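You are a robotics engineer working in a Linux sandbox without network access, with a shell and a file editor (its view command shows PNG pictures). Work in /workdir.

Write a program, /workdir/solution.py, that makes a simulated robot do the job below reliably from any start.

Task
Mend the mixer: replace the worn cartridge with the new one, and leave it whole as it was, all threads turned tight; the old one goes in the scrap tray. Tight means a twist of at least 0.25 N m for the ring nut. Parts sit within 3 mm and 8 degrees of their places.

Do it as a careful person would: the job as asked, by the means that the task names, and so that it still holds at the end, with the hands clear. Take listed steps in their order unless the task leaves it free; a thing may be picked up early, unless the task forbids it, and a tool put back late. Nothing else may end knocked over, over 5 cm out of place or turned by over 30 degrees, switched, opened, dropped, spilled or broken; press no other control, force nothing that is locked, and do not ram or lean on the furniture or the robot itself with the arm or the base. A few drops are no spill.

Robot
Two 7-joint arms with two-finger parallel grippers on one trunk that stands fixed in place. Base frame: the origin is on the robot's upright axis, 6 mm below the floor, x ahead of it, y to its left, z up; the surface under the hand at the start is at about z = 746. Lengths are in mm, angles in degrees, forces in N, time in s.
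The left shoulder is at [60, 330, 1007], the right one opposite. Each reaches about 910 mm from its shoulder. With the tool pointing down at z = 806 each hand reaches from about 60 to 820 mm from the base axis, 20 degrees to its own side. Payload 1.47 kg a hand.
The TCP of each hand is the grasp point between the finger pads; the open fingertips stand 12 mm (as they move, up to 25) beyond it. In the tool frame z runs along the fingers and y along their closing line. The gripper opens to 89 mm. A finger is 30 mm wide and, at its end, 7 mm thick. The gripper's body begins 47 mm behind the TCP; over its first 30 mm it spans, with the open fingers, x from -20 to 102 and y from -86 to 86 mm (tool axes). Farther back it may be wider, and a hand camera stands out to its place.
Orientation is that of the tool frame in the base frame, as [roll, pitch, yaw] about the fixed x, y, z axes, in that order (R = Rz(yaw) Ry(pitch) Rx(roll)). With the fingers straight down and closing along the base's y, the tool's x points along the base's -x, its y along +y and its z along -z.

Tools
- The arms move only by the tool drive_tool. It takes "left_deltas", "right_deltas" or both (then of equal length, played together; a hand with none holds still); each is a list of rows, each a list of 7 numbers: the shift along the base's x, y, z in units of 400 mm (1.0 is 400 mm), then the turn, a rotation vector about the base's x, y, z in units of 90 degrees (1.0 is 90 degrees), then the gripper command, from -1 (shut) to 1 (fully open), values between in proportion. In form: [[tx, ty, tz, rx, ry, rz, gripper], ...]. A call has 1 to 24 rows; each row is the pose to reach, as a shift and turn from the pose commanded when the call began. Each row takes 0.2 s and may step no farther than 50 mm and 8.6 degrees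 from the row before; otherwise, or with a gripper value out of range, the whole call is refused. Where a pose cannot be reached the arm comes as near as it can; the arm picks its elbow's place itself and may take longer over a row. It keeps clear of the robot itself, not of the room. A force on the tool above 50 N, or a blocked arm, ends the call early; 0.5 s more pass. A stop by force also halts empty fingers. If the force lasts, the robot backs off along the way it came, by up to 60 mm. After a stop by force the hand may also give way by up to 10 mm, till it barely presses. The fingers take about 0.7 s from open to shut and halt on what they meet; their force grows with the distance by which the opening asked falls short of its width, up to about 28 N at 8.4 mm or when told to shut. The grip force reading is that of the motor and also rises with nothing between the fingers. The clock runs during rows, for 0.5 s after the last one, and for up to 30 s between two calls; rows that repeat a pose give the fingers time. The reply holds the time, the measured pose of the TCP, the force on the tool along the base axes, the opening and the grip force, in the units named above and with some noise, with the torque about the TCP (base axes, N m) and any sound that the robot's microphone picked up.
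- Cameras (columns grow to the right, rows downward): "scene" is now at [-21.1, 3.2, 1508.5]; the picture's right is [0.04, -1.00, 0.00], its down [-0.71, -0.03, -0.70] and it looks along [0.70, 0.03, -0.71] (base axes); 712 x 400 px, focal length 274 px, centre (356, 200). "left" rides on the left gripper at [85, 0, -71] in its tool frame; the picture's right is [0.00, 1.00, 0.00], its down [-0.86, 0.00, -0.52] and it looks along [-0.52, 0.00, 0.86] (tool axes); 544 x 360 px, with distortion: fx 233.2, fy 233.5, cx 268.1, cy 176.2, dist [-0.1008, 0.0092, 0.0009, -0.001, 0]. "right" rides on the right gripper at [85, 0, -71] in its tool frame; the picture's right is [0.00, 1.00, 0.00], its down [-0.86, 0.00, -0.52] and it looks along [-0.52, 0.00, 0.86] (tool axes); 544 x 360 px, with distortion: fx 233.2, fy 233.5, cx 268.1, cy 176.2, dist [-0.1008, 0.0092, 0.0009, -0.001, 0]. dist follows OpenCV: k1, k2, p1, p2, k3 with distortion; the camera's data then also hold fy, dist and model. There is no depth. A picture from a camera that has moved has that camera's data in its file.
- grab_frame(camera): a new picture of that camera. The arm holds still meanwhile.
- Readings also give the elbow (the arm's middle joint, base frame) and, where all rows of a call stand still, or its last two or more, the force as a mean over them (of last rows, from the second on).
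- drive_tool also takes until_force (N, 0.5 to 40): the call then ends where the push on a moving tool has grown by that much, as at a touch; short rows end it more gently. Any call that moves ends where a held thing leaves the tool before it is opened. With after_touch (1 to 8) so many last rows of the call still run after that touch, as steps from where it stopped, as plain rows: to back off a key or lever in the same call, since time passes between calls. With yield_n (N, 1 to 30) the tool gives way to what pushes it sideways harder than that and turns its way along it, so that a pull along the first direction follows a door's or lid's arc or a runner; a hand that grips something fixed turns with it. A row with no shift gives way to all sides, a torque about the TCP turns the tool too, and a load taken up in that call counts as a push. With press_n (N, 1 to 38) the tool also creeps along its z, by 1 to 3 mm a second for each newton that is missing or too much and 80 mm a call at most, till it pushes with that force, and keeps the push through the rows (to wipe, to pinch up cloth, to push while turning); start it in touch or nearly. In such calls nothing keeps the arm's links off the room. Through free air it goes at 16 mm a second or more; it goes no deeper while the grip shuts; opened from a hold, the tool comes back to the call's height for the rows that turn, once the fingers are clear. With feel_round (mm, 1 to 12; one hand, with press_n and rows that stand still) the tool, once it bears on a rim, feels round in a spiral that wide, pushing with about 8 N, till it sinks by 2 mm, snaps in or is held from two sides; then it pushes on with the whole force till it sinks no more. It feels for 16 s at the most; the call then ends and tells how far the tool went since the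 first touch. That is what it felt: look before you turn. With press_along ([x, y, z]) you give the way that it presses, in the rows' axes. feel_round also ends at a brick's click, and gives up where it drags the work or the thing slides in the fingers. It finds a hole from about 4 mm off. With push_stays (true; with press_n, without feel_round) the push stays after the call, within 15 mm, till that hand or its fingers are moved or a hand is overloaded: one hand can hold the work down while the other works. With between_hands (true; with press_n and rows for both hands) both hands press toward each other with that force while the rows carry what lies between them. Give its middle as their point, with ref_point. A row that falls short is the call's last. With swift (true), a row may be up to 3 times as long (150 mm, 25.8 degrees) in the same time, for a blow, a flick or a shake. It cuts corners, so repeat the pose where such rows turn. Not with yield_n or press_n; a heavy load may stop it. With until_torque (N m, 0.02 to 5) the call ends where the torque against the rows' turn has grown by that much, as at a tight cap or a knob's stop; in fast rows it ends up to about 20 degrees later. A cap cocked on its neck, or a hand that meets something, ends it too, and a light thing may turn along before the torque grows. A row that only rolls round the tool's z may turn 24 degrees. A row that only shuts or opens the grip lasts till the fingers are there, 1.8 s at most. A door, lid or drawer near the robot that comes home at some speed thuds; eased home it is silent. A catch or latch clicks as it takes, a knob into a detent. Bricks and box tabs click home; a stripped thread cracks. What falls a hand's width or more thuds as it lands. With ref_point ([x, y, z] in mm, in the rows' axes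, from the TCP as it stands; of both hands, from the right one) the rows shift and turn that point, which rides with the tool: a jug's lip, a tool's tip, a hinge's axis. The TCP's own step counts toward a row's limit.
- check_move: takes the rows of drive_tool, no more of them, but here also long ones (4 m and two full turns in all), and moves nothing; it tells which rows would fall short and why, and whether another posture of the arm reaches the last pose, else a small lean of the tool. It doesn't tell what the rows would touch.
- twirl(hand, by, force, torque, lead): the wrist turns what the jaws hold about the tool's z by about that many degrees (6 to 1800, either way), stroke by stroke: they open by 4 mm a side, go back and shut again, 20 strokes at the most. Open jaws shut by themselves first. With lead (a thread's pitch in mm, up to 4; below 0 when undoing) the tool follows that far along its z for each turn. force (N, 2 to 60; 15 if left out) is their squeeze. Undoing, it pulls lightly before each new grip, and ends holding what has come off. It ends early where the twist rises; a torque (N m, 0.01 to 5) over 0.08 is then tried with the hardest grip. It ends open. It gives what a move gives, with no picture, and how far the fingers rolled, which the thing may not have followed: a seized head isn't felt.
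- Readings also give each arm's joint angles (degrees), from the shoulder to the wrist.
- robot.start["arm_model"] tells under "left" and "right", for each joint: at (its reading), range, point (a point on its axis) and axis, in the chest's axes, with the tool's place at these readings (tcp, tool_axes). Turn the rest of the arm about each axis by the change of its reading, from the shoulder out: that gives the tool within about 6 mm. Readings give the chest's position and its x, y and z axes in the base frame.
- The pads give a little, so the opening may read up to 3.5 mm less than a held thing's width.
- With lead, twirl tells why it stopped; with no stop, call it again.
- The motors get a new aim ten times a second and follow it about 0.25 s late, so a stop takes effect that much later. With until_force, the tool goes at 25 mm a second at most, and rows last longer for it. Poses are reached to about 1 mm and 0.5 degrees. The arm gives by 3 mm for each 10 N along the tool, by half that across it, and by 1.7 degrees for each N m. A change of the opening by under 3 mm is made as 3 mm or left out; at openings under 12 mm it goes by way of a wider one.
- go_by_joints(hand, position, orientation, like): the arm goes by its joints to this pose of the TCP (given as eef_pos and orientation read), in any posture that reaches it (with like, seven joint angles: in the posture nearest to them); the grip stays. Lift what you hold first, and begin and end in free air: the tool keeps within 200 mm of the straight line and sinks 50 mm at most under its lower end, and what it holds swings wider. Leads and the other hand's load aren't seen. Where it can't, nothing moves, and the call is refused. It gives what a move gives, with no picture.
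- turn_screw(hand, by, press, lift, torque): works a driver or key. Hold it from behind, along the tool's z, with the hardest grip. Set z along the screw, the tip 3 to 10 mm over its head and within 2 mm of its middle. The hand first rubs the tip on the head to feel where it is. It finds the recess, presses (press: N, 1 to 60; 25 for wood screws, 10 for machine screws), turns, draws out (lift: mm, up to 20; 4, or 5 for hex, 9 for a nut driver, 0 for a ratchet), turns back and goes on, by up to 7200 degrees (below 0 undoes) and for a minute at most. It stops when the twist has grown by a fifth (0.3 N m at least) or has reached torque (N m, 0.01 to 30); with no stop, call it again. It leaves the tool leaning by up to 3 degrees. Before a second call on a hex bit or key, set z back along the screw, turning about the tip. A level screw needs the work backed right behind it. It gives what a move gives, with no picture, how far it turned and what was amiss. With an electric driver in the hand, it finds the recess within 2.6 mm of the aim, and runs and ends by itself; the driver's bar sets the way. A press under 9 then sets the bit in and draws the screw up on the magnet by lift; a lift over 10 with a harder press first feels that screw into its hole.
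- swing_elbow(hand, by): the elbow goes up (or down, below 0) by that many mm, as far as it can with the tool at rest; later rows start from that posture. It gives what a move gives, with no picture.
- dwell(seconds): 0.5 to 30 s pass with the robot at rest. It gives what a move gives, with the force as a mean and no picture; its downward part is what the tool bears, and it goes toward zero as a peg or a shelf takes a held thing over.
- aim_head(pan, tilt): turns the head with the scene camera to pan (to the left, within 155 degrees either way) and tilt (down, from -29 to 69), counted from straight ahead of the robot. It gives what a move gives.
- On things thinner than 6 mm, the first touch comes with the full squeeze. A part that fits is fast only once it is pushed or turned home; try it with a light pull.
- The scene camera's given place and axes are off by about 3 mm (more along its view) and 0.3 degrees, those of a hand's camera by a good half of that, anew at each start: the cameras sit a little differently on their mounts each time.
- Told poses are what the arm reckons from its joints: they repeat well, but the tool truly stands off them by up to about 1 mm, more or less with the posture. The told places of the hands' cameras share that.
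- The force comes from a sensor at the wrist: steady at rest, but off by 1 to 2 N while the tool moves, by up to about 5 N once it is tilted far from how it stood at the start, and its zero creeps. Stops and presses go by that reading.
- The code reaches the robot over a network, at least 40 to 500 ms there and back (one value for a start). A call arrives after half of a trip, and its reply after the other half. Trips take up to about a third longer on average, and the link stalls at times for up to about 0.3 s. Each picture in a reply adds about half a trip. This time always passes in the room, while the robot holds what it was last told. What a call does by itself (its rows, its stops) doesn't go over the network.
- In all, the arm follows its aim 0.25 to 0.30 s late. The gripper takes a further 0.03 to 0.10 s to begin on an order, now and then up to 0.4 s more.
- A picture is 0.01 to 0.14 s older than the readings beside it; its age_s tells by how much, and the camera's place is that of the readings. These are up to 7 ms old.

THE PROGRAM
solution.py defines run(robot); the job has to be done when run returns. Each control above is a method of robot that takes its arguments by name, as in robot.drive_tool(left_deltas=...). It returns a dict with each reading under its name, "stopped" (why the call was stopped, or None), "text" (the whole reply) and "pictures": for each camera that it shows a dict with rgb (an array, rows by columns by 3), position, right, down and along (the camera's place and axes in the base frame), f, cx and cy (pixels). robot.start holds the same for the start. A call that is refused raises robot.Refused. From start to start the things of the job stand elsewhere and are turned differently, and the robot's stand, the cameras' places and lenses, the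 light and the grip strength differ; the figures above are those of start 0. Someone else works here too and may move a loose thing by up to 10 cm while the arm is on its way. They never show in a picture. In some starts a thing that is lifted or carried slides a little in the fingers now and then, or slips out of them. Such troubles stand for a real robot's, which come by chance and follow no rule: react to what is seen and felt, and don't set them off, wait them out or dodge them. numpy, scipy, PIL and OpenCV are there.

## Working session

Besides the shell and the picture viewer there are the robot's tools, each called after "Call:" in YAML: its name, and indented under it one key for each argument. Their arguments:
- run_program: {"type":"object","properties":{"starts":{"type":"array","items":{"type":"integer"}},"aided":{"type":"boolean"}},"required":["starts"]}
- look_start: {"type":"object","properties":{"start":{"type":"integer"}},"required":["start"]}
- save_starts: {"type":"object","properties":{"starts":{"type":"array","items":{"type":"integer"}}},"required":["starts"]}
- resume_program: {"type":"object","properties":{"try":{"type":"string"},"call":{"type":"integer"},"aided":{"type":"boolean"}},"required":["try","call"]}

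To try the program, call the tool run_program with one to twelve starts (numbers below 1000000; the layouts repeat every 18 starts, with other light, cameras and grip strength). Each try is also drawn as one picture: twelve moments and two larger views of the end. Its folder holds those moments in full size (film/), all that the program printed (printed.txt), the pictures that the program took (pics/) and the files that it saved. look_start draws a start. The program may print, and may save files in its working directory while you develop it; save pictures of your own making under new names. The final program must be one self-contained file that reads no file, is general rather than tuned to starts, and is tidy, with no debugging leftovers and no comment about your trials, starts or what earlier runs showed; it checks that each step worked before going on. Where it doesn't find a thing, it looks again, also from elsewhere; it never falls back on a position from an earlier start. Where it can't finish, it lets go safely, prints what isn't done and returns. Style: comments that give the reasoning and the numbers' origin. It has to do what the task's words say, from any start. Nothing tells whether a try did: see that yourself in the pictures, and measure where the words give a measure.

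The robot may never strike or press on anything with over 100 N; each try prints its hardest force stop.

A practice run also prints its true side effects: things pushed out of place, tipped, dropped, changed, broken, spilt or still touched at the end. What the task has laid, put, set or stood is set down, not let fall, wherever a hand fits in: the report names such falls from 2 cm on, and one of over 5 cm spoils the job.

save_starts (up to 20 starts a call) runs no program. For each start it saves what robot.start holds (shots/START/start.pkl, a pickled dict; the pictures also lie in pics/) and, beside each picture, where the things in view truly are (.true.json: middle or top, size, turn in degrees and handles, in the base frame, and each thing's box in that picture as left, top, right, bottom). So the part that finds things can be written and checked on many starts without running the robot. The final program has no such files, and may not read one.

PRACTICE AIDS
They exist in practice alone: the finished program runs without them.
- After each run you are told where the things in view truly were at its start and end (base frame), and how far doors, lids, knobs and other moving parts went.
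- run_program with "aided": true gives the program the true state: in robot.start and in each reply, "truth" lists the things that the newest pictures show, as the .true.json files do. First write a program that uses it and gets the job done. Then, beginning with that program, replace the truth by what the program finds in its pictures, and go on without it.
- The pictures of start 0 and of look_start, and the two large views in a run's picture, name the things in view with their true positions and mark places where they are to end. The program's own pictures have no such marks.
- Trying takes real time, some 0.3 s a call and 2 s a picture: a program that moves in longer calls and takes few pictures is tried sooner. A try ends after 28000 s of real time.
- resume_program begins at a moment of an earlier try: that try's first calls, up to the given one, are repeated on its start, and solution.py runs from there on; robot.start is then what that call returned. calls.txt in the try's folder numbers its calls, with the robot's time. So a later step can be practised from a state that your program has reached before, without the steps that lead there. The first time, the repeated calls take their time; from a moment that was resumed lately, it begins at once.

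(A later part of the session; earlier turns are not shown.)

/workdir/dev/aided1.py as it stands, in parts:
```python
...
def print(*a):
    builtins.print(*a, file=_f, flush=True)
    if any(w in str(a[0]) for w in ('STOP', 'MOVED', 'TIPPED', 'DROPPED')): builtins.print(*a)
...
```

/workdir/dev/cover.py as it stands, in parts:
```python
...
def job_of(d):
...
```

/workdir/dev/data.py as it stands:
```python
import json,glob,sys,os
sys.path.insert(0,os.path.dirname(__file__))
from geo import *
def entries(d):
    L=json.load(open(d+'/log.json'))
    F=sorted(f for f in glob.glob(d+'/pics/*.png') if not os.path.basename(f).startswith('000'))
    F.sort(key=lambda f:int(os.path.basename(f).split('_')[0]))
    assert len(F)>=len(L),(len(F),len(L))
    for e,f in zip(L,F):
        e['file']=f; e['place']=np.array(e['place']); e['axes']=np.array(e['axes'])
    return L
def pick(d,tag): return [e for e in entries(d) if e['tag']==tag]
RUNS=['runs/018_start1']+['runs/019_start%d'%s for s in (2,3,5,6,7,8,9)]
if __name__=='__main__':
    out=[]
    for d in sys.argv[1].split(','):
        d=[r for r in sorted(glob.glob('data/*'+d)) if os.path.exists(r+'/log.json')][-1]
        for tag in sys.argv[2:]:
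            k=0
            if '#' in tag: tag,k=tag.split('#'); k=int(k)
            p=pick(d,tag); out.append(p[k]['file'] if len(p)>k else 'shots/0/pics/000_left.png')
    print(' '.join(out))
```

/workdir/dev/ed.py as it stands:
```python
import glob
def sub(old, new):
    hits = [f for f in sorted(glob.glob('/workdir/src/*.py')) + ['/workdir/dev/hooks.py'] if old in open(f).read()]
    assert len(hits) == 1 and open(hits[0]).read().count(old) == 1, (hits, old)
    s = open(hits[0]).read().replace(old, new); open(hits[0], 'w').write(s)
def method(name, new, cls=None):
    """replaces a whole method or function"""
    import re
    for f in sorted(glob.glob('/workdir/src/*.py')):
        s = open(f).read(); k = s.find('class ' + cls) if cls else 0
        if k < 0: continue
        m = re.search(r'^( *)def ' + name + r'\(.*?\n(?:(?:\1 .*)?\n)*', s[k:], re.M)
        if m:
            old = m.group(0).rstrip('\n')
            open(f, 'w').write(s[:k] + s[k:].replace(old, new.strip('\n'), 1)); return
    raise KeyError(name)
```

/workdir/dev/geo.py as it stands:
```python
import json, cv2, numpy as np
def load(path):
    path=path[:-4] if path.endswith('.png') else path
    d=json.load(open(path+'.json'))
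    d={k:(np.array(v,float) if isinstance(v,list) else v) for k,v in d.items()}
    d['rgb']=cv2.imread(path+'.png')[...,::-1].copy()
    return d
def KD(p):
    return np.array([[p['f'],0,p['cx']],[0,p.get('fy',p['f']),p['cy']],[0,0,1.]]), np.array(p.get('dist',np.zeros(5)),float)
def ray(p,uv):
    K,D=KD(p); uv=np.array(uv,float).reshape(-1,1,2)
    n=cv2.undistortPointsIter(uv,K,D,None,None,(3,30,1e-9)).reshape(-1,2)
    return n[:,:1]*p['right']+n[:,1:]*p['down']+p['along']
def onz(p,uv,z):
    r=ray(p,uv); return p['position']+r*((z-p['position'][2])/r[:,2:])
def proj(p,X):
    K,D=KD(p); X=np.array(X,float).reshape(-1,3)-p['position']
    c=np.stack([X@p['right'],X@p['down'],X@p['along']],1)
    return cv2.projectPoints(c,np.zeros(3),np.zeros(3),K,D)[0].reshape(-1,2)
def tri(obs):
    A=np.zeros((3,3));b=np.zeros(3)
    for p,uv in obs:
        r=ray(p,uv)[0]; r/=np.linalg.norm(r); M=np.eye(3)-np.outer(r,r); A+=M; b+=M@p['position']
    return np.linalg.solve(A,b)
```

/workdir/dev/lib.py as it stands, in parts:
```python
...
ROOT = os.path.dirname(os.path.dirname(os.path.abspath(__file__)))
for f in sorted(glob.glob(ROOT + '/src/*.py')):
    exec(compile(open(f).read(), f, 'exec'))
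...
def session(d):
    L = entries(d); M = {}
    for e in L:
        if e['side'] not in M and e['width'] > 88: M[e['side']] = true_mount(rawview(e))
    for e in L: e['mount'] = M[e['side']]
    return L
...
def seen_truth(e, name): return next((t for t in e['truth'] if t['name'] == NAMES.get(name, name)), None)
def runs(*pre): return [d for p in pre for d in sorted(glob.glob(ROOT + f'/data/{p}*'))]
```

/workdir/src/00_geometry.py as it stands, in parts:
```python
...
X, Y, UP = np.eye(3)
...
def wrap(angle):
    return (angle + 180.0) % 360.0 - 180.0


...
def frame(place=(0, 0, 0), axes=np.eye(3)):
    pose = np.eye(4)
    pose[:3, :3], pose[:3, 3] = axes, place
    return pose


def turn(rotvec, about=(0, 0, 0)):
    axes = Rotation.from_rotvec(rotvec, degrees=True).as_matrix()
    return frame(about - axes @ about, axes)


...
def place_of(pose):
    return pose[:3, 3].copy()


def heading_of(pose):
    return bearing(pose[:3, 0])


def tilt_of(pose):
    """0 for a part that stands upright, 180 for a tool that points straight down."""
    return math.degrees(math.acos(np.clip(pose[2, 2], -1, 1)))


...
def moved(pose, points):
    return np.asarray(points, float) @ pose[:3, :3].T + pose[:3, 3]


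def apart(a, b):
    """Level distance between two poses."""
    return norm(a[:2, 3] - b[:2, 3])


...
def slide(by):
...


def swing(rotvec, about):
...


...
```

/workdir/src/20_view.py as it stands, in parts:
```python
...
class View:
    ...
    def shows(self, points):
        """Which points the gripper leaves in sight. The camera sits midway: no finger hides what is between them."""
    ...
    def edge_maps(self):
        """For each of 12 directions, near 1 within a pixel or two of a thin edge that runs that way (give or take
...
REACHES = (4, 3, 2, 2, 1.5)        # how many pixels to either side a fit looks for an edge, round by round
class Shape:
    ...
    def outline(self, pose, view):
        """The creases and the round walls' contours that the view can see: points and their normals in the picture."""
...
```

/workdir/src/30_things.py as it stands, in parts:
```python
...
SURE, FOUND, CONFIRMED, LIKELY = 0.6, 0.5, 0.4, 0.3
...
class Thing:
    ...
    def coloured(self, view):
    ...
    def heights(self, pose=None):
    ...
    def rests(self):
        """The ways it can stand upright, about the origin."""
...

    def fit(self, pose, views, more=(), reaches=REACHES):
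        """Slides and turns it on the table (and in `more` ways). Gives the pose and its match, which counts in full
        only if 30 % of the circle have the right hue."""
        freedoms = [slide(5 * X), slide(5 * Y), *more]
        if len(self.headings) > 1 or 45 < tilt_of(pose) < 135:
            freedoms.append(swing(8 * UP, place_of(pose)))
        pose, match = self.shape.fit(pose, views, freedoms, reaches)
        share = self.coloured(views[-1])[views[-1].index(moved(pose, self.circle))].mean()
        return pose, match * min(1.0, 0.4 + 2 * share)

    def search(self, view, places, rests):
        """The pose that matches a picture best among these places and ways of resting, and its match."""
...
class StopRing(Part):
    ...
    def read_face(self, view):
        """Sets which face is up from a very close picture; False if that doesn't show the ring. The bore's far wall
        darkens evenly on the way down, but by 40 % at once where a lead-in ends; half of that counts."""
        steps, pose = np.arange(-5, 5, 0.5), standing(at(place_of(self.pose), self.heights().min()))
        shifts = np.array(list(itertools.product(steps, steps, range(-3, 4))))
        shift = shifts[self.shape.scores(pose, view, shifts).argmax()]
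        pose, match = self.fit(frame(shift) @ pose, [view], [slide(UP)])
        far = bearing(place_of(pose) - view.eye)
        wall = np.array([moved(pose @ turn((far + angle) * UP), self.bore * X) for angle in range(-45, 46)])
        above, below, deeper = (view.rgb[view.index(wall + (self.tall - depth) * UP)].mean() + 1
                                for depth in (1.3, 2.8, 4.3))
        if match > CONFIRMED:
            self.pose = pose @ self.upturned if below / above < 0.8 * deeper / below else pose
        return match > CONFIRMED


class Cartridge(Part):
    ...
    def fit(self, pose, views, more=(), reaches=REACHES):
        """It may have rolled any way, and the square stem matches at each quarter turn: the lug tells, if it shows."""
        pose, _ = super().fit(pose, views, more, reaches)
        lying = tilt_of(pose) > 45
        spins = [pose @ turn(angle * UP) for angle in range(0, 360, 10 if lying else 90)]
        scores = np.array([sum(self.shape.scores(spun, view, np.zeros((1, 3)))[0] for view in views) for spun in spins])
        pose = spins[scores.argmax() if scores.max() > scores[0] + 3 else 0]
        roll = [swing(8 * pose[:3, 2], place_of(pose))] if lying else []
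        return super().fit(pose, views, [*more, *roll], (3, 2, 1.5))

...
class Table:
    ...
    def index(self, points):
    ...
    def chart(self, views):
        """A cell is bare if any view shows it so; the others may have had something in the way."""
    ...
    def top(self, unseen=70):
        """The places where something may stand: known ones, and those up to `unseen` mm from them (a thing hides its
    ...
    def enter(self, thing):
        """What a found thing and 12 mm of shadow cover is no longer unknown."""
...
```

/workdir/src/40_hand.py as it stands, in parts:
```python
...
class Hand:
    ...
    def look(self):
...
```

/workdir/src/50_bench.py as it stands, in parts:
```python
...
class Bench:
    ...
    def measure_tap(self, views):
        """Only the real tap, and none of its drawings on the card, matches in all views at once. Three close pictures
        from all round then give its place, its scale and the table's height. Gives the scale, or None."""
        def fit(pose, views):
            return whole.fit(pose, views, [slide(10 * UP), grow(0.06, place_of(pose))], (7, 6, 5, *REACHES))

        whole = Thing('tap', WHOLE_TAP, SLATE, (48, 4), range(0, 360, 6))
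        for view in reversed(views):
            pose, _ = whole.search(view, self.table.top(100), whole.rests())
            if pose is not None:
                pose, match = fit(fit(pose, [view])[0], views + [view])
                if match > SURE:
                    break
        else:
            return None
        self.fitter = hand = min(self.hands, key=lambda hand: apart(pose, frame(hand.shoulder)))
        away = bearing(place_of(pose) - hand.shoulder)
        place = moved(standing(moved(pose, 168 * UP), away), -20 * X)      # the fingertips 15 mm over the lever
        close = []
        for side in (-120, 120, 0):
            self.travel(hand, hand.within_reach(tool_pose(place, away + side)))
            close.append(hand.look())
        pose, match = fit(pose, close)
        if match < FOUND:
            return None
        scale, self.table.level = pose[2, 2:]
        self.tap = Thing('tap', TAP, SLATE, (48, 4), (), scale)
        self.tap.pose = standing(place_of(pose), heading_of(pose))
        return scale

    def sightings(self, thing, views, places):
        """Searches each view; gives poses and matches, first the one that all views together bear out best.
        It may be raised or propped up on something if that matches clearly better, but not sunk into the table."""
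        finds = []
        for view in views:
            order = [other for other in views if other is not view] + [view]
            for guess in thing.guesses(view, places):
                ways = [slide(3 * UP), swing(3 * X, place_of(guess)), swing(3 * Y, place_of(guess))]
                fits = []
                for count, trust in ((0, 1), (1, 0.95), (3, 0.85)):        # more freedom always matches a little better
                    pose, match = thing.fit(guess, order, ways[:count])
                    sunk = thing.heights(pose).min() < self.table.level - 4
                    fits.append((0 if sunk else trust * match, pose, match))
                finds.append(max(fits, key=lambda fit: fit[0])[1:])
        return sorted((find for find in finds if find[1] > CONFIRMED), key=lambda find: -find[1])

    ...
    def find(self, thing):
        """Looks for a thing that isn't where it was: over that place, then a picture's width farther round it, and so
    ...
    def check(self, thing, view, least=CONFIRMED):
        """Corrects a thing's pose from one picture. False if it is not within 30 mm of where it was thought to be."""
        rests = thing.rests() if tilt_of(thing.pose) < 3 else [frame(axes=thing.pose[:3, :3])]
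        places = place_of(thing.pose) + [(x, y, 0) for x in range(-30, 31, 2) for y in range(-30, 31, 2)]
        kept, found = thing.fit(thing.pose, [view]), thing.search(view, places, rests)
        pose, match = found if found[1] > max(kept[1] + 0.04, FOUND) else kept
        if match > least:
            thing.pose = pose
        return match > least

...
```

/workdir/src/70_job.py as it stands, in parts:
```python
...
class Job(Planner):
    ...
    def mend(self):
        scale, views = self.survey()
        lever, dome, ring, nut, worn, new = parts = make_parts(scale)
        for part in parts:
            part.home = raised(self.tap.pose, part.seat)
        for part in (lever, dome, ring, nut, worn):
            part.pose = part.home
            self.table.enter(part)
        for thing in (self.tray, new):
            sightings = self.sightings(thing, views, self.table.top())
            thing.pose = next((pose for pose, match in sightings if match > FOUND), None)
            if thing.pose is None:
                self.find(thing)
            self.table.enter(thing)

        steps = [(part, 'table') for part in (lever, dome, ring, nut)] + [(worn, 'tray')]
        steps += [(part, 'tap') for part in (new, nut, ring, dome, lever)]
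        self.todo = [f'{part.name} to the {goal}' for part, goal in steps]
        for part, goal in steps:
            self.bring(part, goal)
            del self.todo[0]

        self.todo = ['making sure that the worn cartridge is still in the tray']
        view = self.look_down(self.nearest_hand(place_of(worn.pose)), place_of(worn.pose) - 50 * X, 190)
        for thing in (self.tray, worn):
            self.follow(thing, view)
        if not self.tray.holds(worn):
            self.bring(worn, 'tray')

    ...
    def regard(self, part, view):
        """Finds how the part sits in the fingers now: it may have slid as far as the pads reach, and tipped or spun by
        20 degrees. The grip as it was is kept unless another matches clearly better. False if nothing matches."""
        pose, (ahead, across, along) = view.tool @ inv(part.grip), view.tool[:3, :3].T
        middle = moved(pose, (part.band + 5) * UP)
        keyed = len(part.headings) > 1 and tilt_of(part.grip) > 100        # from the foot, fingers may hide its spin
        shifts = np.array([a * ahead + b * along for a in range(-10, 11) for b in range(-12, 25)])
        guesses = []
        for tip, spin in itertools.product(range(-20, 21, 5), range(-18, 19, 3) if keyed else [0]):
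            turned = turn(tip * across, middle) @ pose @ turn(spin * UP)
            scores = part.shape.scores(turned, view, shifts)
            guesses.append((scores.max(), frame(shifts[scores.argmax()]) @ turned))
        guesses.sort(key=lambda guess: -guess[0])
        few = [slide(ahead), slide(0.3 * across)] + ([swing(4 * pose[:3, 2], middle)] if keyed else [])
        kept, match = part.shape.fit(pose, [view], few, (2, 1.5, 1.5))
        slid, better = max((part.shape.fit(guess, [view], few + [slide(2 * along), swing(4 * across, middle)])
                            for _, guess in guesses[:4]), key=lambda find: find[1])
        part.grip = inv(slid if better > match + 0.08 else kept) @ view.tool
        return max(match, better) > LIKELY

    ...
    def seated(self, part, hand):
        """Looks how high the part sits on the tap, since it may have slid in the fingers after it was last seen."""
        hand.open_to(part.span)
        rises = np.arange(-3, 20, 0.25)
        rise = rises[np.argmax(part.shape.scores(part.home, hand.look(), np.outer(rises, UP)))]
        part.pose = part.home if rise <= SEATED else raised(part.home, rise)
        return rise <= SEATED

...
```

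View /workdir/pics/m.png

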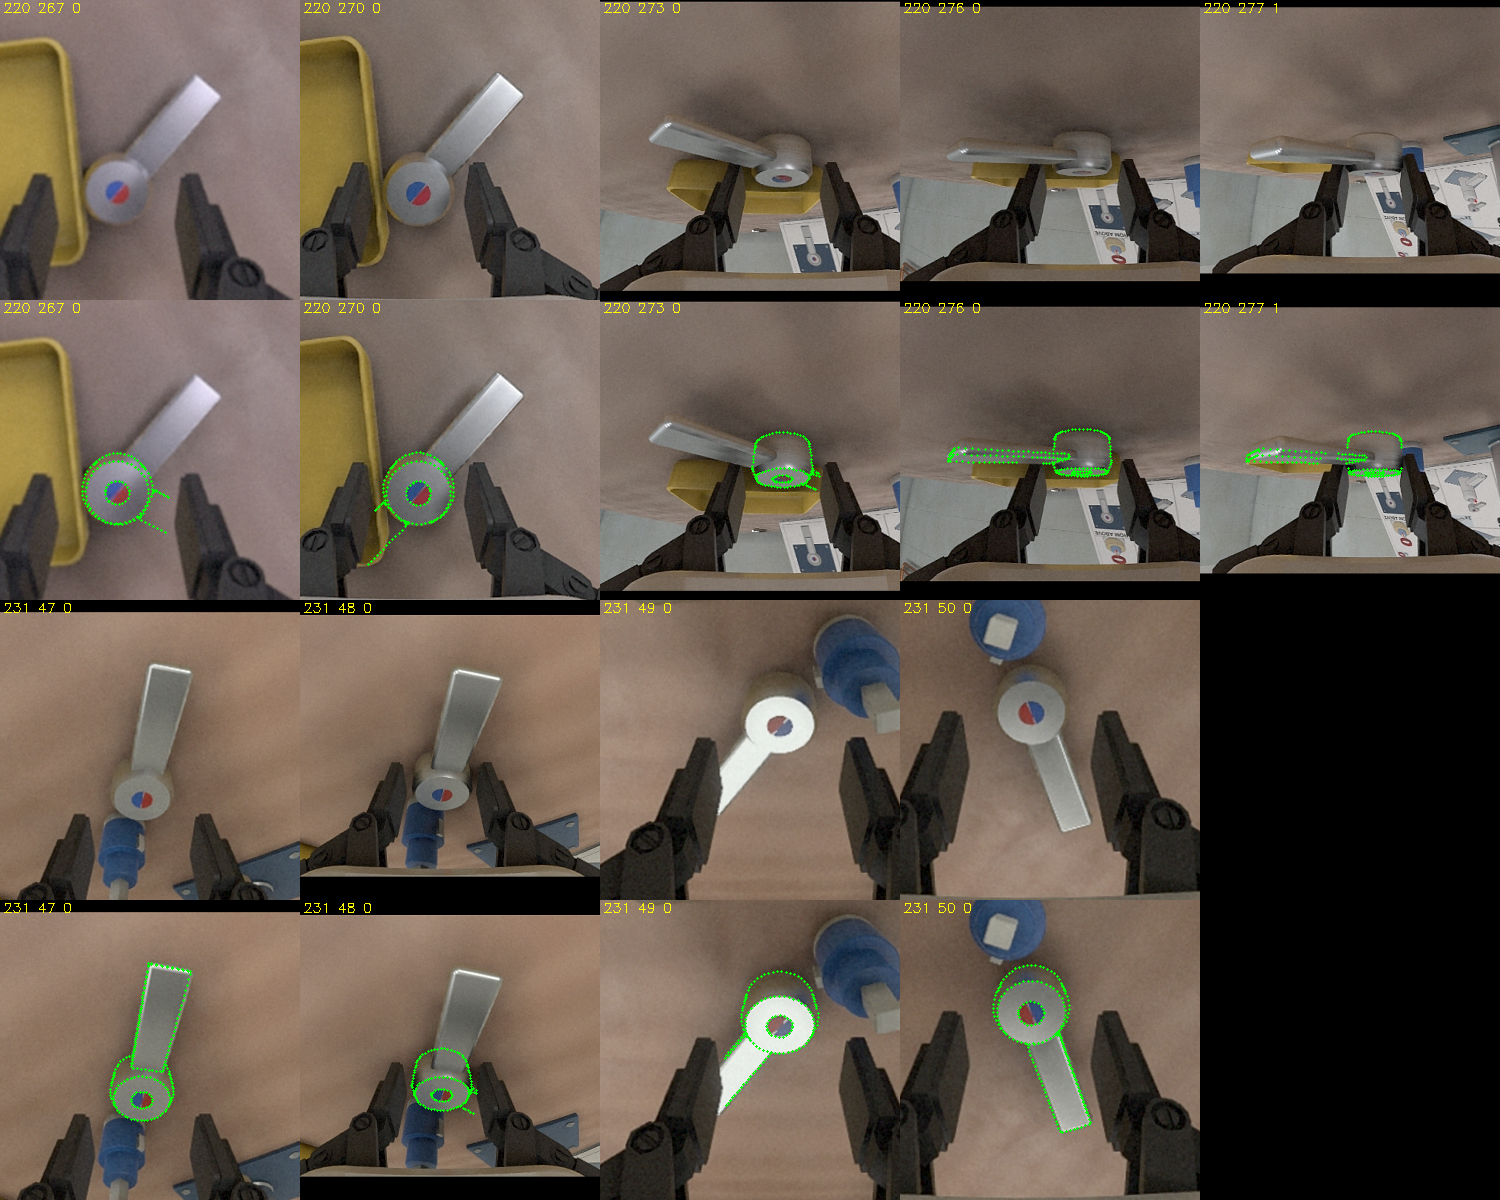

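```bash
cd /workdir
cp -r src old/src_before_joint && sed -i "s|glob.glob(ROOT + '/src/\*.py')|glob.glob(ROOT + '/' + os.environ.get('SRC', 'src') + '/*.py')|" dev/lib.py && cd dev && python3 - <<'EOF'
from ed import *
method('fit','''
    def fit(self, pose, views, more=(), reaches=REACHES):
        """Slides and turns it on the table (and in `more` ways). Gives the pose and its match, which counts in full
        only if some view shows the right hue on 30 % of the circle."""
        freedoms = [slide(5 * X), slide(5 * Y), *more]
        if len(self.headings) > 1 or 45 < tilt_of(pose) < 135:
            freedoms.append(swing(8 * UP, place_of(pose)))
        pose, match = self.shape.fit(pose, views, freedoms, reaches)
        share = max(self.coloured(view)[view.index(moved(pose, self.circle))].mean() for view in views)
        return pose, match * min(1.0, 0.4 + 2 * share)
''','Thing')
method('search','''
    def likely_places(self, views, places):
        """Those at which no view shows bare table and some view shows its hue. Even a ring on edge fills a seventh of
        the square round it."""
        def filled(view, where):
            span = int(2.5 * radius * view.focal[0] / max(view.eye[2] - places[0, 2] - height, 80))
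            return cv2.blur(np.float32(where), (span, span))[view.index(places + height * UP)] > 1 / 7

        radius, _, height = self.circle[0]
        hued = [filled(view, self.coloured(view) & ~view.bare & (view.cover == 0)) & view.shows(places + height * UP)
                for view in views]
        return places[np.any(hued, axis=0) & np.all([filled(view, ~view.bare) for view in views], axis=0)]

    def search(self, views, places, rests):
        """The pose that the views bear out best among these places and ways of resting, and its match."""
        places, size = self.likely_places(views, places), 40 + 2 * self.circle[0, 0]
        # The outline changes with the angle of view, so it is drawn anew for each tile of places.
        tiles = np.unique((places - places[:1])[:, :2] // size, axis=0, return_inverse=True)[1].ravel()
        guesses = []
        for tile in set(tiles):
            group = places[tiles == tile]
            middle, showing = group.mean(0), [view for view in views if view.shows(group).any()]
            for rest in rests:
                scores = self.shape.scores(frame(middle) @ rest, showing, group - middle)
                guesses.append((scores.max(), frame(group[scores.argmax()]) @ rest))
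        guesses.sort(key=lambda guess: -guess[0])
        finds = [self.fit(pose, views) for _, pose in guesses[:8]]
        return max(finds, key=lambda find: find[1] * self.shape.score(find[0], views), default=(None, 0.0))
''')
method('guesses','''
    def guesses(self, views, places):
        """Poses that it may have."""
        pose, match = self.search(views, places, self.rests())
        return [pose] if match > LIKELY else []
''','Thing')
method('guesses','''
    def guesses(self, views, places):
        """It may have fallen on another face, or back on the tap. The stop ring's outline is the same either way up,
        and a cartridge doesn't stand on its stem."""
        finds = [self.search(views, places, [turn(heading * UP) @ self.lying @ turn(roll * UP)
                                             for heading in range(0, 360, 9) for roll in self.rolls])]
        if self.fixing in ('snap', 'thread'):
            finds.append(self.search(views, places, [rest @ self.upturned for rest in self.rests()]))
        if self.pose is not None and apart(self.pose, self.home) < 80:
            finds.append(self.search(views, place_of(self.home) + np.outer(np.arange(45), UP), self.rests()))
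        return super().guesses(views, places) + [pose for pose, match in finds if match > LIKELY]
''','Part')
method('scores','''
    def scores(self, pose, views, shifts):
        """For each shift of the pose, the outline's points on the pictures' edges, less the 30 % that clutter gives."""
        scores = np.zeros(len(shifts))
        for view in views:
            points, normals = self.outline(pose, view)
            ways = np.rint(np.arctan2(normals[:, 1], normals[:, 0]) * 12 / math.pi).astype(int) % 12
            scores += view.edge_maps[(ways, *view.index(points + shifts[:, None]))].sum(1, float) - 0.3 * len(points)
        return scores

    def score(self, pose, views):
        """Unlike a match, this doesn't grow when a pose hides a faint piece of the outline behind a finger."""
        return self.scores(pose, views, np.zeros((1, 3)))[0]
''')
sub("np.array([sum(self.shape.scores(spun, view, np.zeros((1, 3)))[0] for view in views) for spun in spins])","np.array([self.shape.score(spun, views) for spun in spins])")
sub("self.shape.scores(pose, view, shifts).argmax()","self.shape.scores(pose, [view], shifts).argmax()")
sub("part.shape.scores(turned, view, shifts)","part.shape.scores(turned, [view], shifts)")
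sub("part.shape.scores(part.home, hand.look(), ","part.shape.scores(part.home, [hand.look()], ")
sub("whole.search(view, ","whole.search([view], ")
method('sightings','''
    def sightings(self, thing, views, places):
        """Poses and their matches, the best first.
        It may be raised or propped up on something if that matches clearly better, but not sunk into the table."""
        finds = []
        for guess in thing.guesses(views, places):
            ways, fits = [slide(3 * UP), swing(3 * X, place_of(guess)), swing(3 * Y, place_of(guess))], []
            for count, trust in ((0, 1), (1, 0.95), (3, 0.85)):            # more freedom always matches a little better
                pose, match = thing.fit(guess, views, ways[:count])
                sunk = thing.heights(pose).min() < self.table.level - 4
                fits.append((0 if sunk else trust * match, pose, match))
            finds.append(max(fits, key=lambda fit: fit[0])[1:])
        return sorted((find for find in finds if find[1] > CONFIRMED), key=lambda find: -find[1])
''')
sub('''        kept, found = thing.fit(thing.pose, [view]), thing.search(view, places, rests)
        pose, match = found if found[1] > max(kept[1] + 0.04, FOUND) else kept
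''','''        (pose, match), found = thing.fit(thing.pose, [view]), thing.search([view], places, rests)
        if found[1] > FOUND and thing.shape.score(found[0], [view]) > thing.shape.score(pose, [view]) + 5:
            pose, match = found
''')
EOF
cat > reg.py <<'EOF'
"""reg.py MODE OUT : offline regression (MODE check|find|survey)"""
from cover import *
import time
def err(T,P,t):
    pts=T.shape.points; c=moved(P,(pts.min(0)+pts.max(0))/2)
    yaw=abs(wrap(heading_of(P)-t['yaw']+90)) if len(T.headings)>1 and t.get('tilt',0)<20 and T.name!='scrap tray' else 0
    dt=abs(tilt_of(P)-t.get('tilt',0))
    if T.name=='stop ring': dt=min(dt,abs(180-dt))
    return [round(float(x),1) for x in (norm((c-t['centre'])[:2]),dt,yaw)]
mode=sys.argv[1]; out={}
for d in runs(*(sys.argv[3:] or ('029','03','040','042','043','044'))):
    try: L=session(d); j,T=job_of(d)
    except Exception as ex: continue
    n=collections.Counter()
    if mode=='survey':
        V=[view(x) for x in L[:6]]; j.table.things=[]; j.table.chart(V); j.table.enter(j.tap)
        for name in ('scrap tray','new cartridge'):
            t=next((x for x in (seen_truth(e,name) for e in L[:20]) if x),None); T[name].pose=None; t0=time.process_time()
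            S=j.sightings(T[name],V,j.table.top())
            if t: out[f'{os.path.basename(d)} 0 {name} survey']=[(round(m,2),err(T[name],P,t)) for P,m in S[:3]]+[round(time.process_time()-t0)]
        json.dump(out,open(sys.argv[2],'w')); continue
    k=0
    while k<len(L)-1:
        e=L[k]; tag=e['tag'].split('/')[-1]; kind,_,name=tag.partition(' '); k+=1
        if name not in T or name not in e.get('poses',{}): continue
        p=T[name]; p.pose=np.array(e['poses'][name]); key=f'{os.path.basename(d)} {k-1} {name} {kind}'
        if mode=='check' and kind in('pick_up','set_down') and not e['load']:
            t=seen_truth(e,name); n[name]+=1
            if t and n[name]<=(14 if name=='lever' else 3):
                ok=j.check(p,view(e)); out[key]=(bool(ok),err(p,p.pose,t))
        if mode=='find' and kind in('find','confirm') and L[k]['tag']==e['tag']:
            t=seen_truth(e,name) or seen_truth(L[k],name); V=[view(e),view(L[k])]; k+=1
            if not t or name=='worn cartridge' and d.count('044'): continue
            u=(name,kind,*np.round(np.array(t['centre'])/10)); n[u]+=1
            if n[u]>1: continue
            places=j.table.top(12)
            if kind=='confirm':
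                places=j.table.top(); places=places[norm((places-t['centre'])[:,:2],axis=1)<55]
                if not len(places) or norm((place_of(V[0].tool)-t['centre'])[:2])>130: continue
            t0=time.process_time(); S=j.sightings(p,V,places)
            S=S[:1]+[s for s in S if apart(s[0],S[0][0])>70][:1]
            out[key]=[(round(m,2),err(p,P,t)) for P,m in S]+[round(time.process_time()-t0)]
    json.dump(out,open(sys.argv[2],'w'))
print('done',mode,len(out))
EOF
export OMP_NUM_THREADS=1 OPENBLAS_NUM_THREADS=1
(SRC=old/src_before_joint python3 reg.py check /tmp/check_old.json; SRC=old/src_before_joint python3 reg.py find /tmp/find_old.json;  SRC=old/src_before_joint python3 reg.py survey /tmp/survey_old.json 034 040 043) > /tmp/old.log 2>&1 &
(python3 reg.py check /tmp/check_new.json; python3 reg.py find /tmp/find_new.json; python3 reg.py survey /tmp/survey_new.json 034 040 043) > /tmp/new.log 2>&1 &
wait; tail -3 /tmp/old.log /tmp/new.log
```

```text
Still running in the background as job /tmp/bash_jobs.1000/5e938110f301 (pid 8731).
```

```bash
cd /workdir/dev; cat /tmp/old.log /tmp/new.log; cat > regcmp.py <<'EOF'
import json,sys,collections,numpy as np
mode=sys.argv[1]; A,B=(json.load(open(f'/tmp/{mode}_{x}.json')) for x in (sys.argv[2:] or ('old','new')))
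def good(e): return e[0]<8 and e[1]<25 and e[2]<10
def verdict(k,r):
    if mode=='check': return ('ok' if good(r[1]) else 'WRONG') if r[0] else ('miss' if r[1][0]<25 and r[1][1]<20 else 'gone')
    S=r[:-1]
    if k.endswith('find'): return 'none' if not S else 'ok' if S[0][1][0]<45 else 'second' if any(s[1][0]<45 for s in S) else 'WRONG'
    return 'none' if not S or S[0][0]<0.45 else 'ok' if good(S[0][1]) else 'WRONG'
K=[k for k in A if k in B]
for kind in sorted({k.split()[-1] for k in K}):
    for D in A,B: print(kind,dict(collections.Counter(verdict(k,D[k]) for k in K if k.endswith(kind))), '' if mode=='check' else sum(D[k][-1] for k in K if k.endswith(kind)))
for k in K:
    if verdict(k,B[k]) not in ('ok','gone'): print(k.replace('_start',' '),verdict(k,A[k]),A[k][:1] if mode!='check' else '','->',verdict(k,B[k]),B[k][:2])
EOF
python3 regcmp.py check | head -50
```

```text
done check 937
done check 937
pick_up {'ok': 612, 'WRONG': 18, 'gone': 9, 'miss': 4} 
pick_up {'ok': 621, 'WRONG': 9, 'gone': 9, 'miss': 4} 
set_down {'ok': 288, 'WRONG': 4, 'miss': 2} 
set_down {'ok': 291, 'WRONG': 1, 'miss': 2} 
031 174 20 worn cartridge pick_up WRONG  -> WRONG [True, [3.5, 0.0, 178.7]]
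031 179 19 worn cartridge pick_up WRONG  -> WRONG [True, [3.0, 0.0, 89.8]]
031 179 20 worn cartridge pick_up WRONG  -> WRONG [True, [3.0, 0.0, 91.3]]
032 181 29 worn cartridge pick_up WRONG  -> WRONG [True, [1.8, 0.0, 88.6]]
032 181 159 stop ring pick_up miss  -> miss [False, [0.2, 0.0, 0.0]]
033 183 19 worn cartridge pick_up WRONG  -> WRONG [True, [3.4, 0.0, 178.6]]
040 210 19 worn cartridge pick_up WRONG  -> WRONG [True, [2.8, 0.0, 178.5]]
040 210 20 worn cartridge pick_up WRONG  -> WRONG [True, [2.6, 0.0, 177.1]]
040 210 24 new cartridge pick_up WRONG  -> WRONG [True, [2.0, 0.0, 93.8]]
040 212 18 worn cartridge set_down WRONG  -> WRONG [True, [3.3, 0.0, 178.7]]
040 212 19 worn cartridge pick_up WRONG  -> WRONG [True, [2.3, 0.0, 174.6]]
040 220 38 dome pick_up miss  -> miss [False, [0.5, 0.0, 0.0]]
040 220 43 dome pick_up miss  -> miss [False, [0.4, 0.0, 0.0]]
040 220 56 lever set_down miss  -> miss [False, [4.1, 1.7, 0.0]]
040 220 65 lever set_down miss  -> miss [False, [6.6, 0.2, 0.0]]
043 223 20 new cartridge pick_up miss  -> miss [False, [1.9, 0.0, 2.0]]
```

```bash
cd /workdir; ls /tmp/bash_jobs.1000/5e938110f301; cat /tmp/bash_jobs.1000/5e938110f301/rc; tail -3 /tmp/old.log /tmp/new.log; ls -la /tmp/*.json; ps aux | grep reg.py | head
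```

```text
pid
stderr
stdout
waiter
-rw-r--r-- 1 agent agent 57081 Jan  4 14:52 /tmp/check_new.json
-rw-r--r-- 1 agent agent 57111 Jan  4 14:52 /tmp/check_old.json
-rw-r--r-- 1 agent agent 13238 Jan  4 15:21 /tmp/find_new.json
-rw-r--r-- 1 agent agent 13125 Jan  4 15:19 /tmp/find_old.json
agent     9307  0.0  0.0   4320  2688 ?        S    15:22   0:00 grep reg.pycat: /tmp/bash_jobs.1000/5e938110f301/rc: No such file or directory
tail: option used in invalid context -- 3
```

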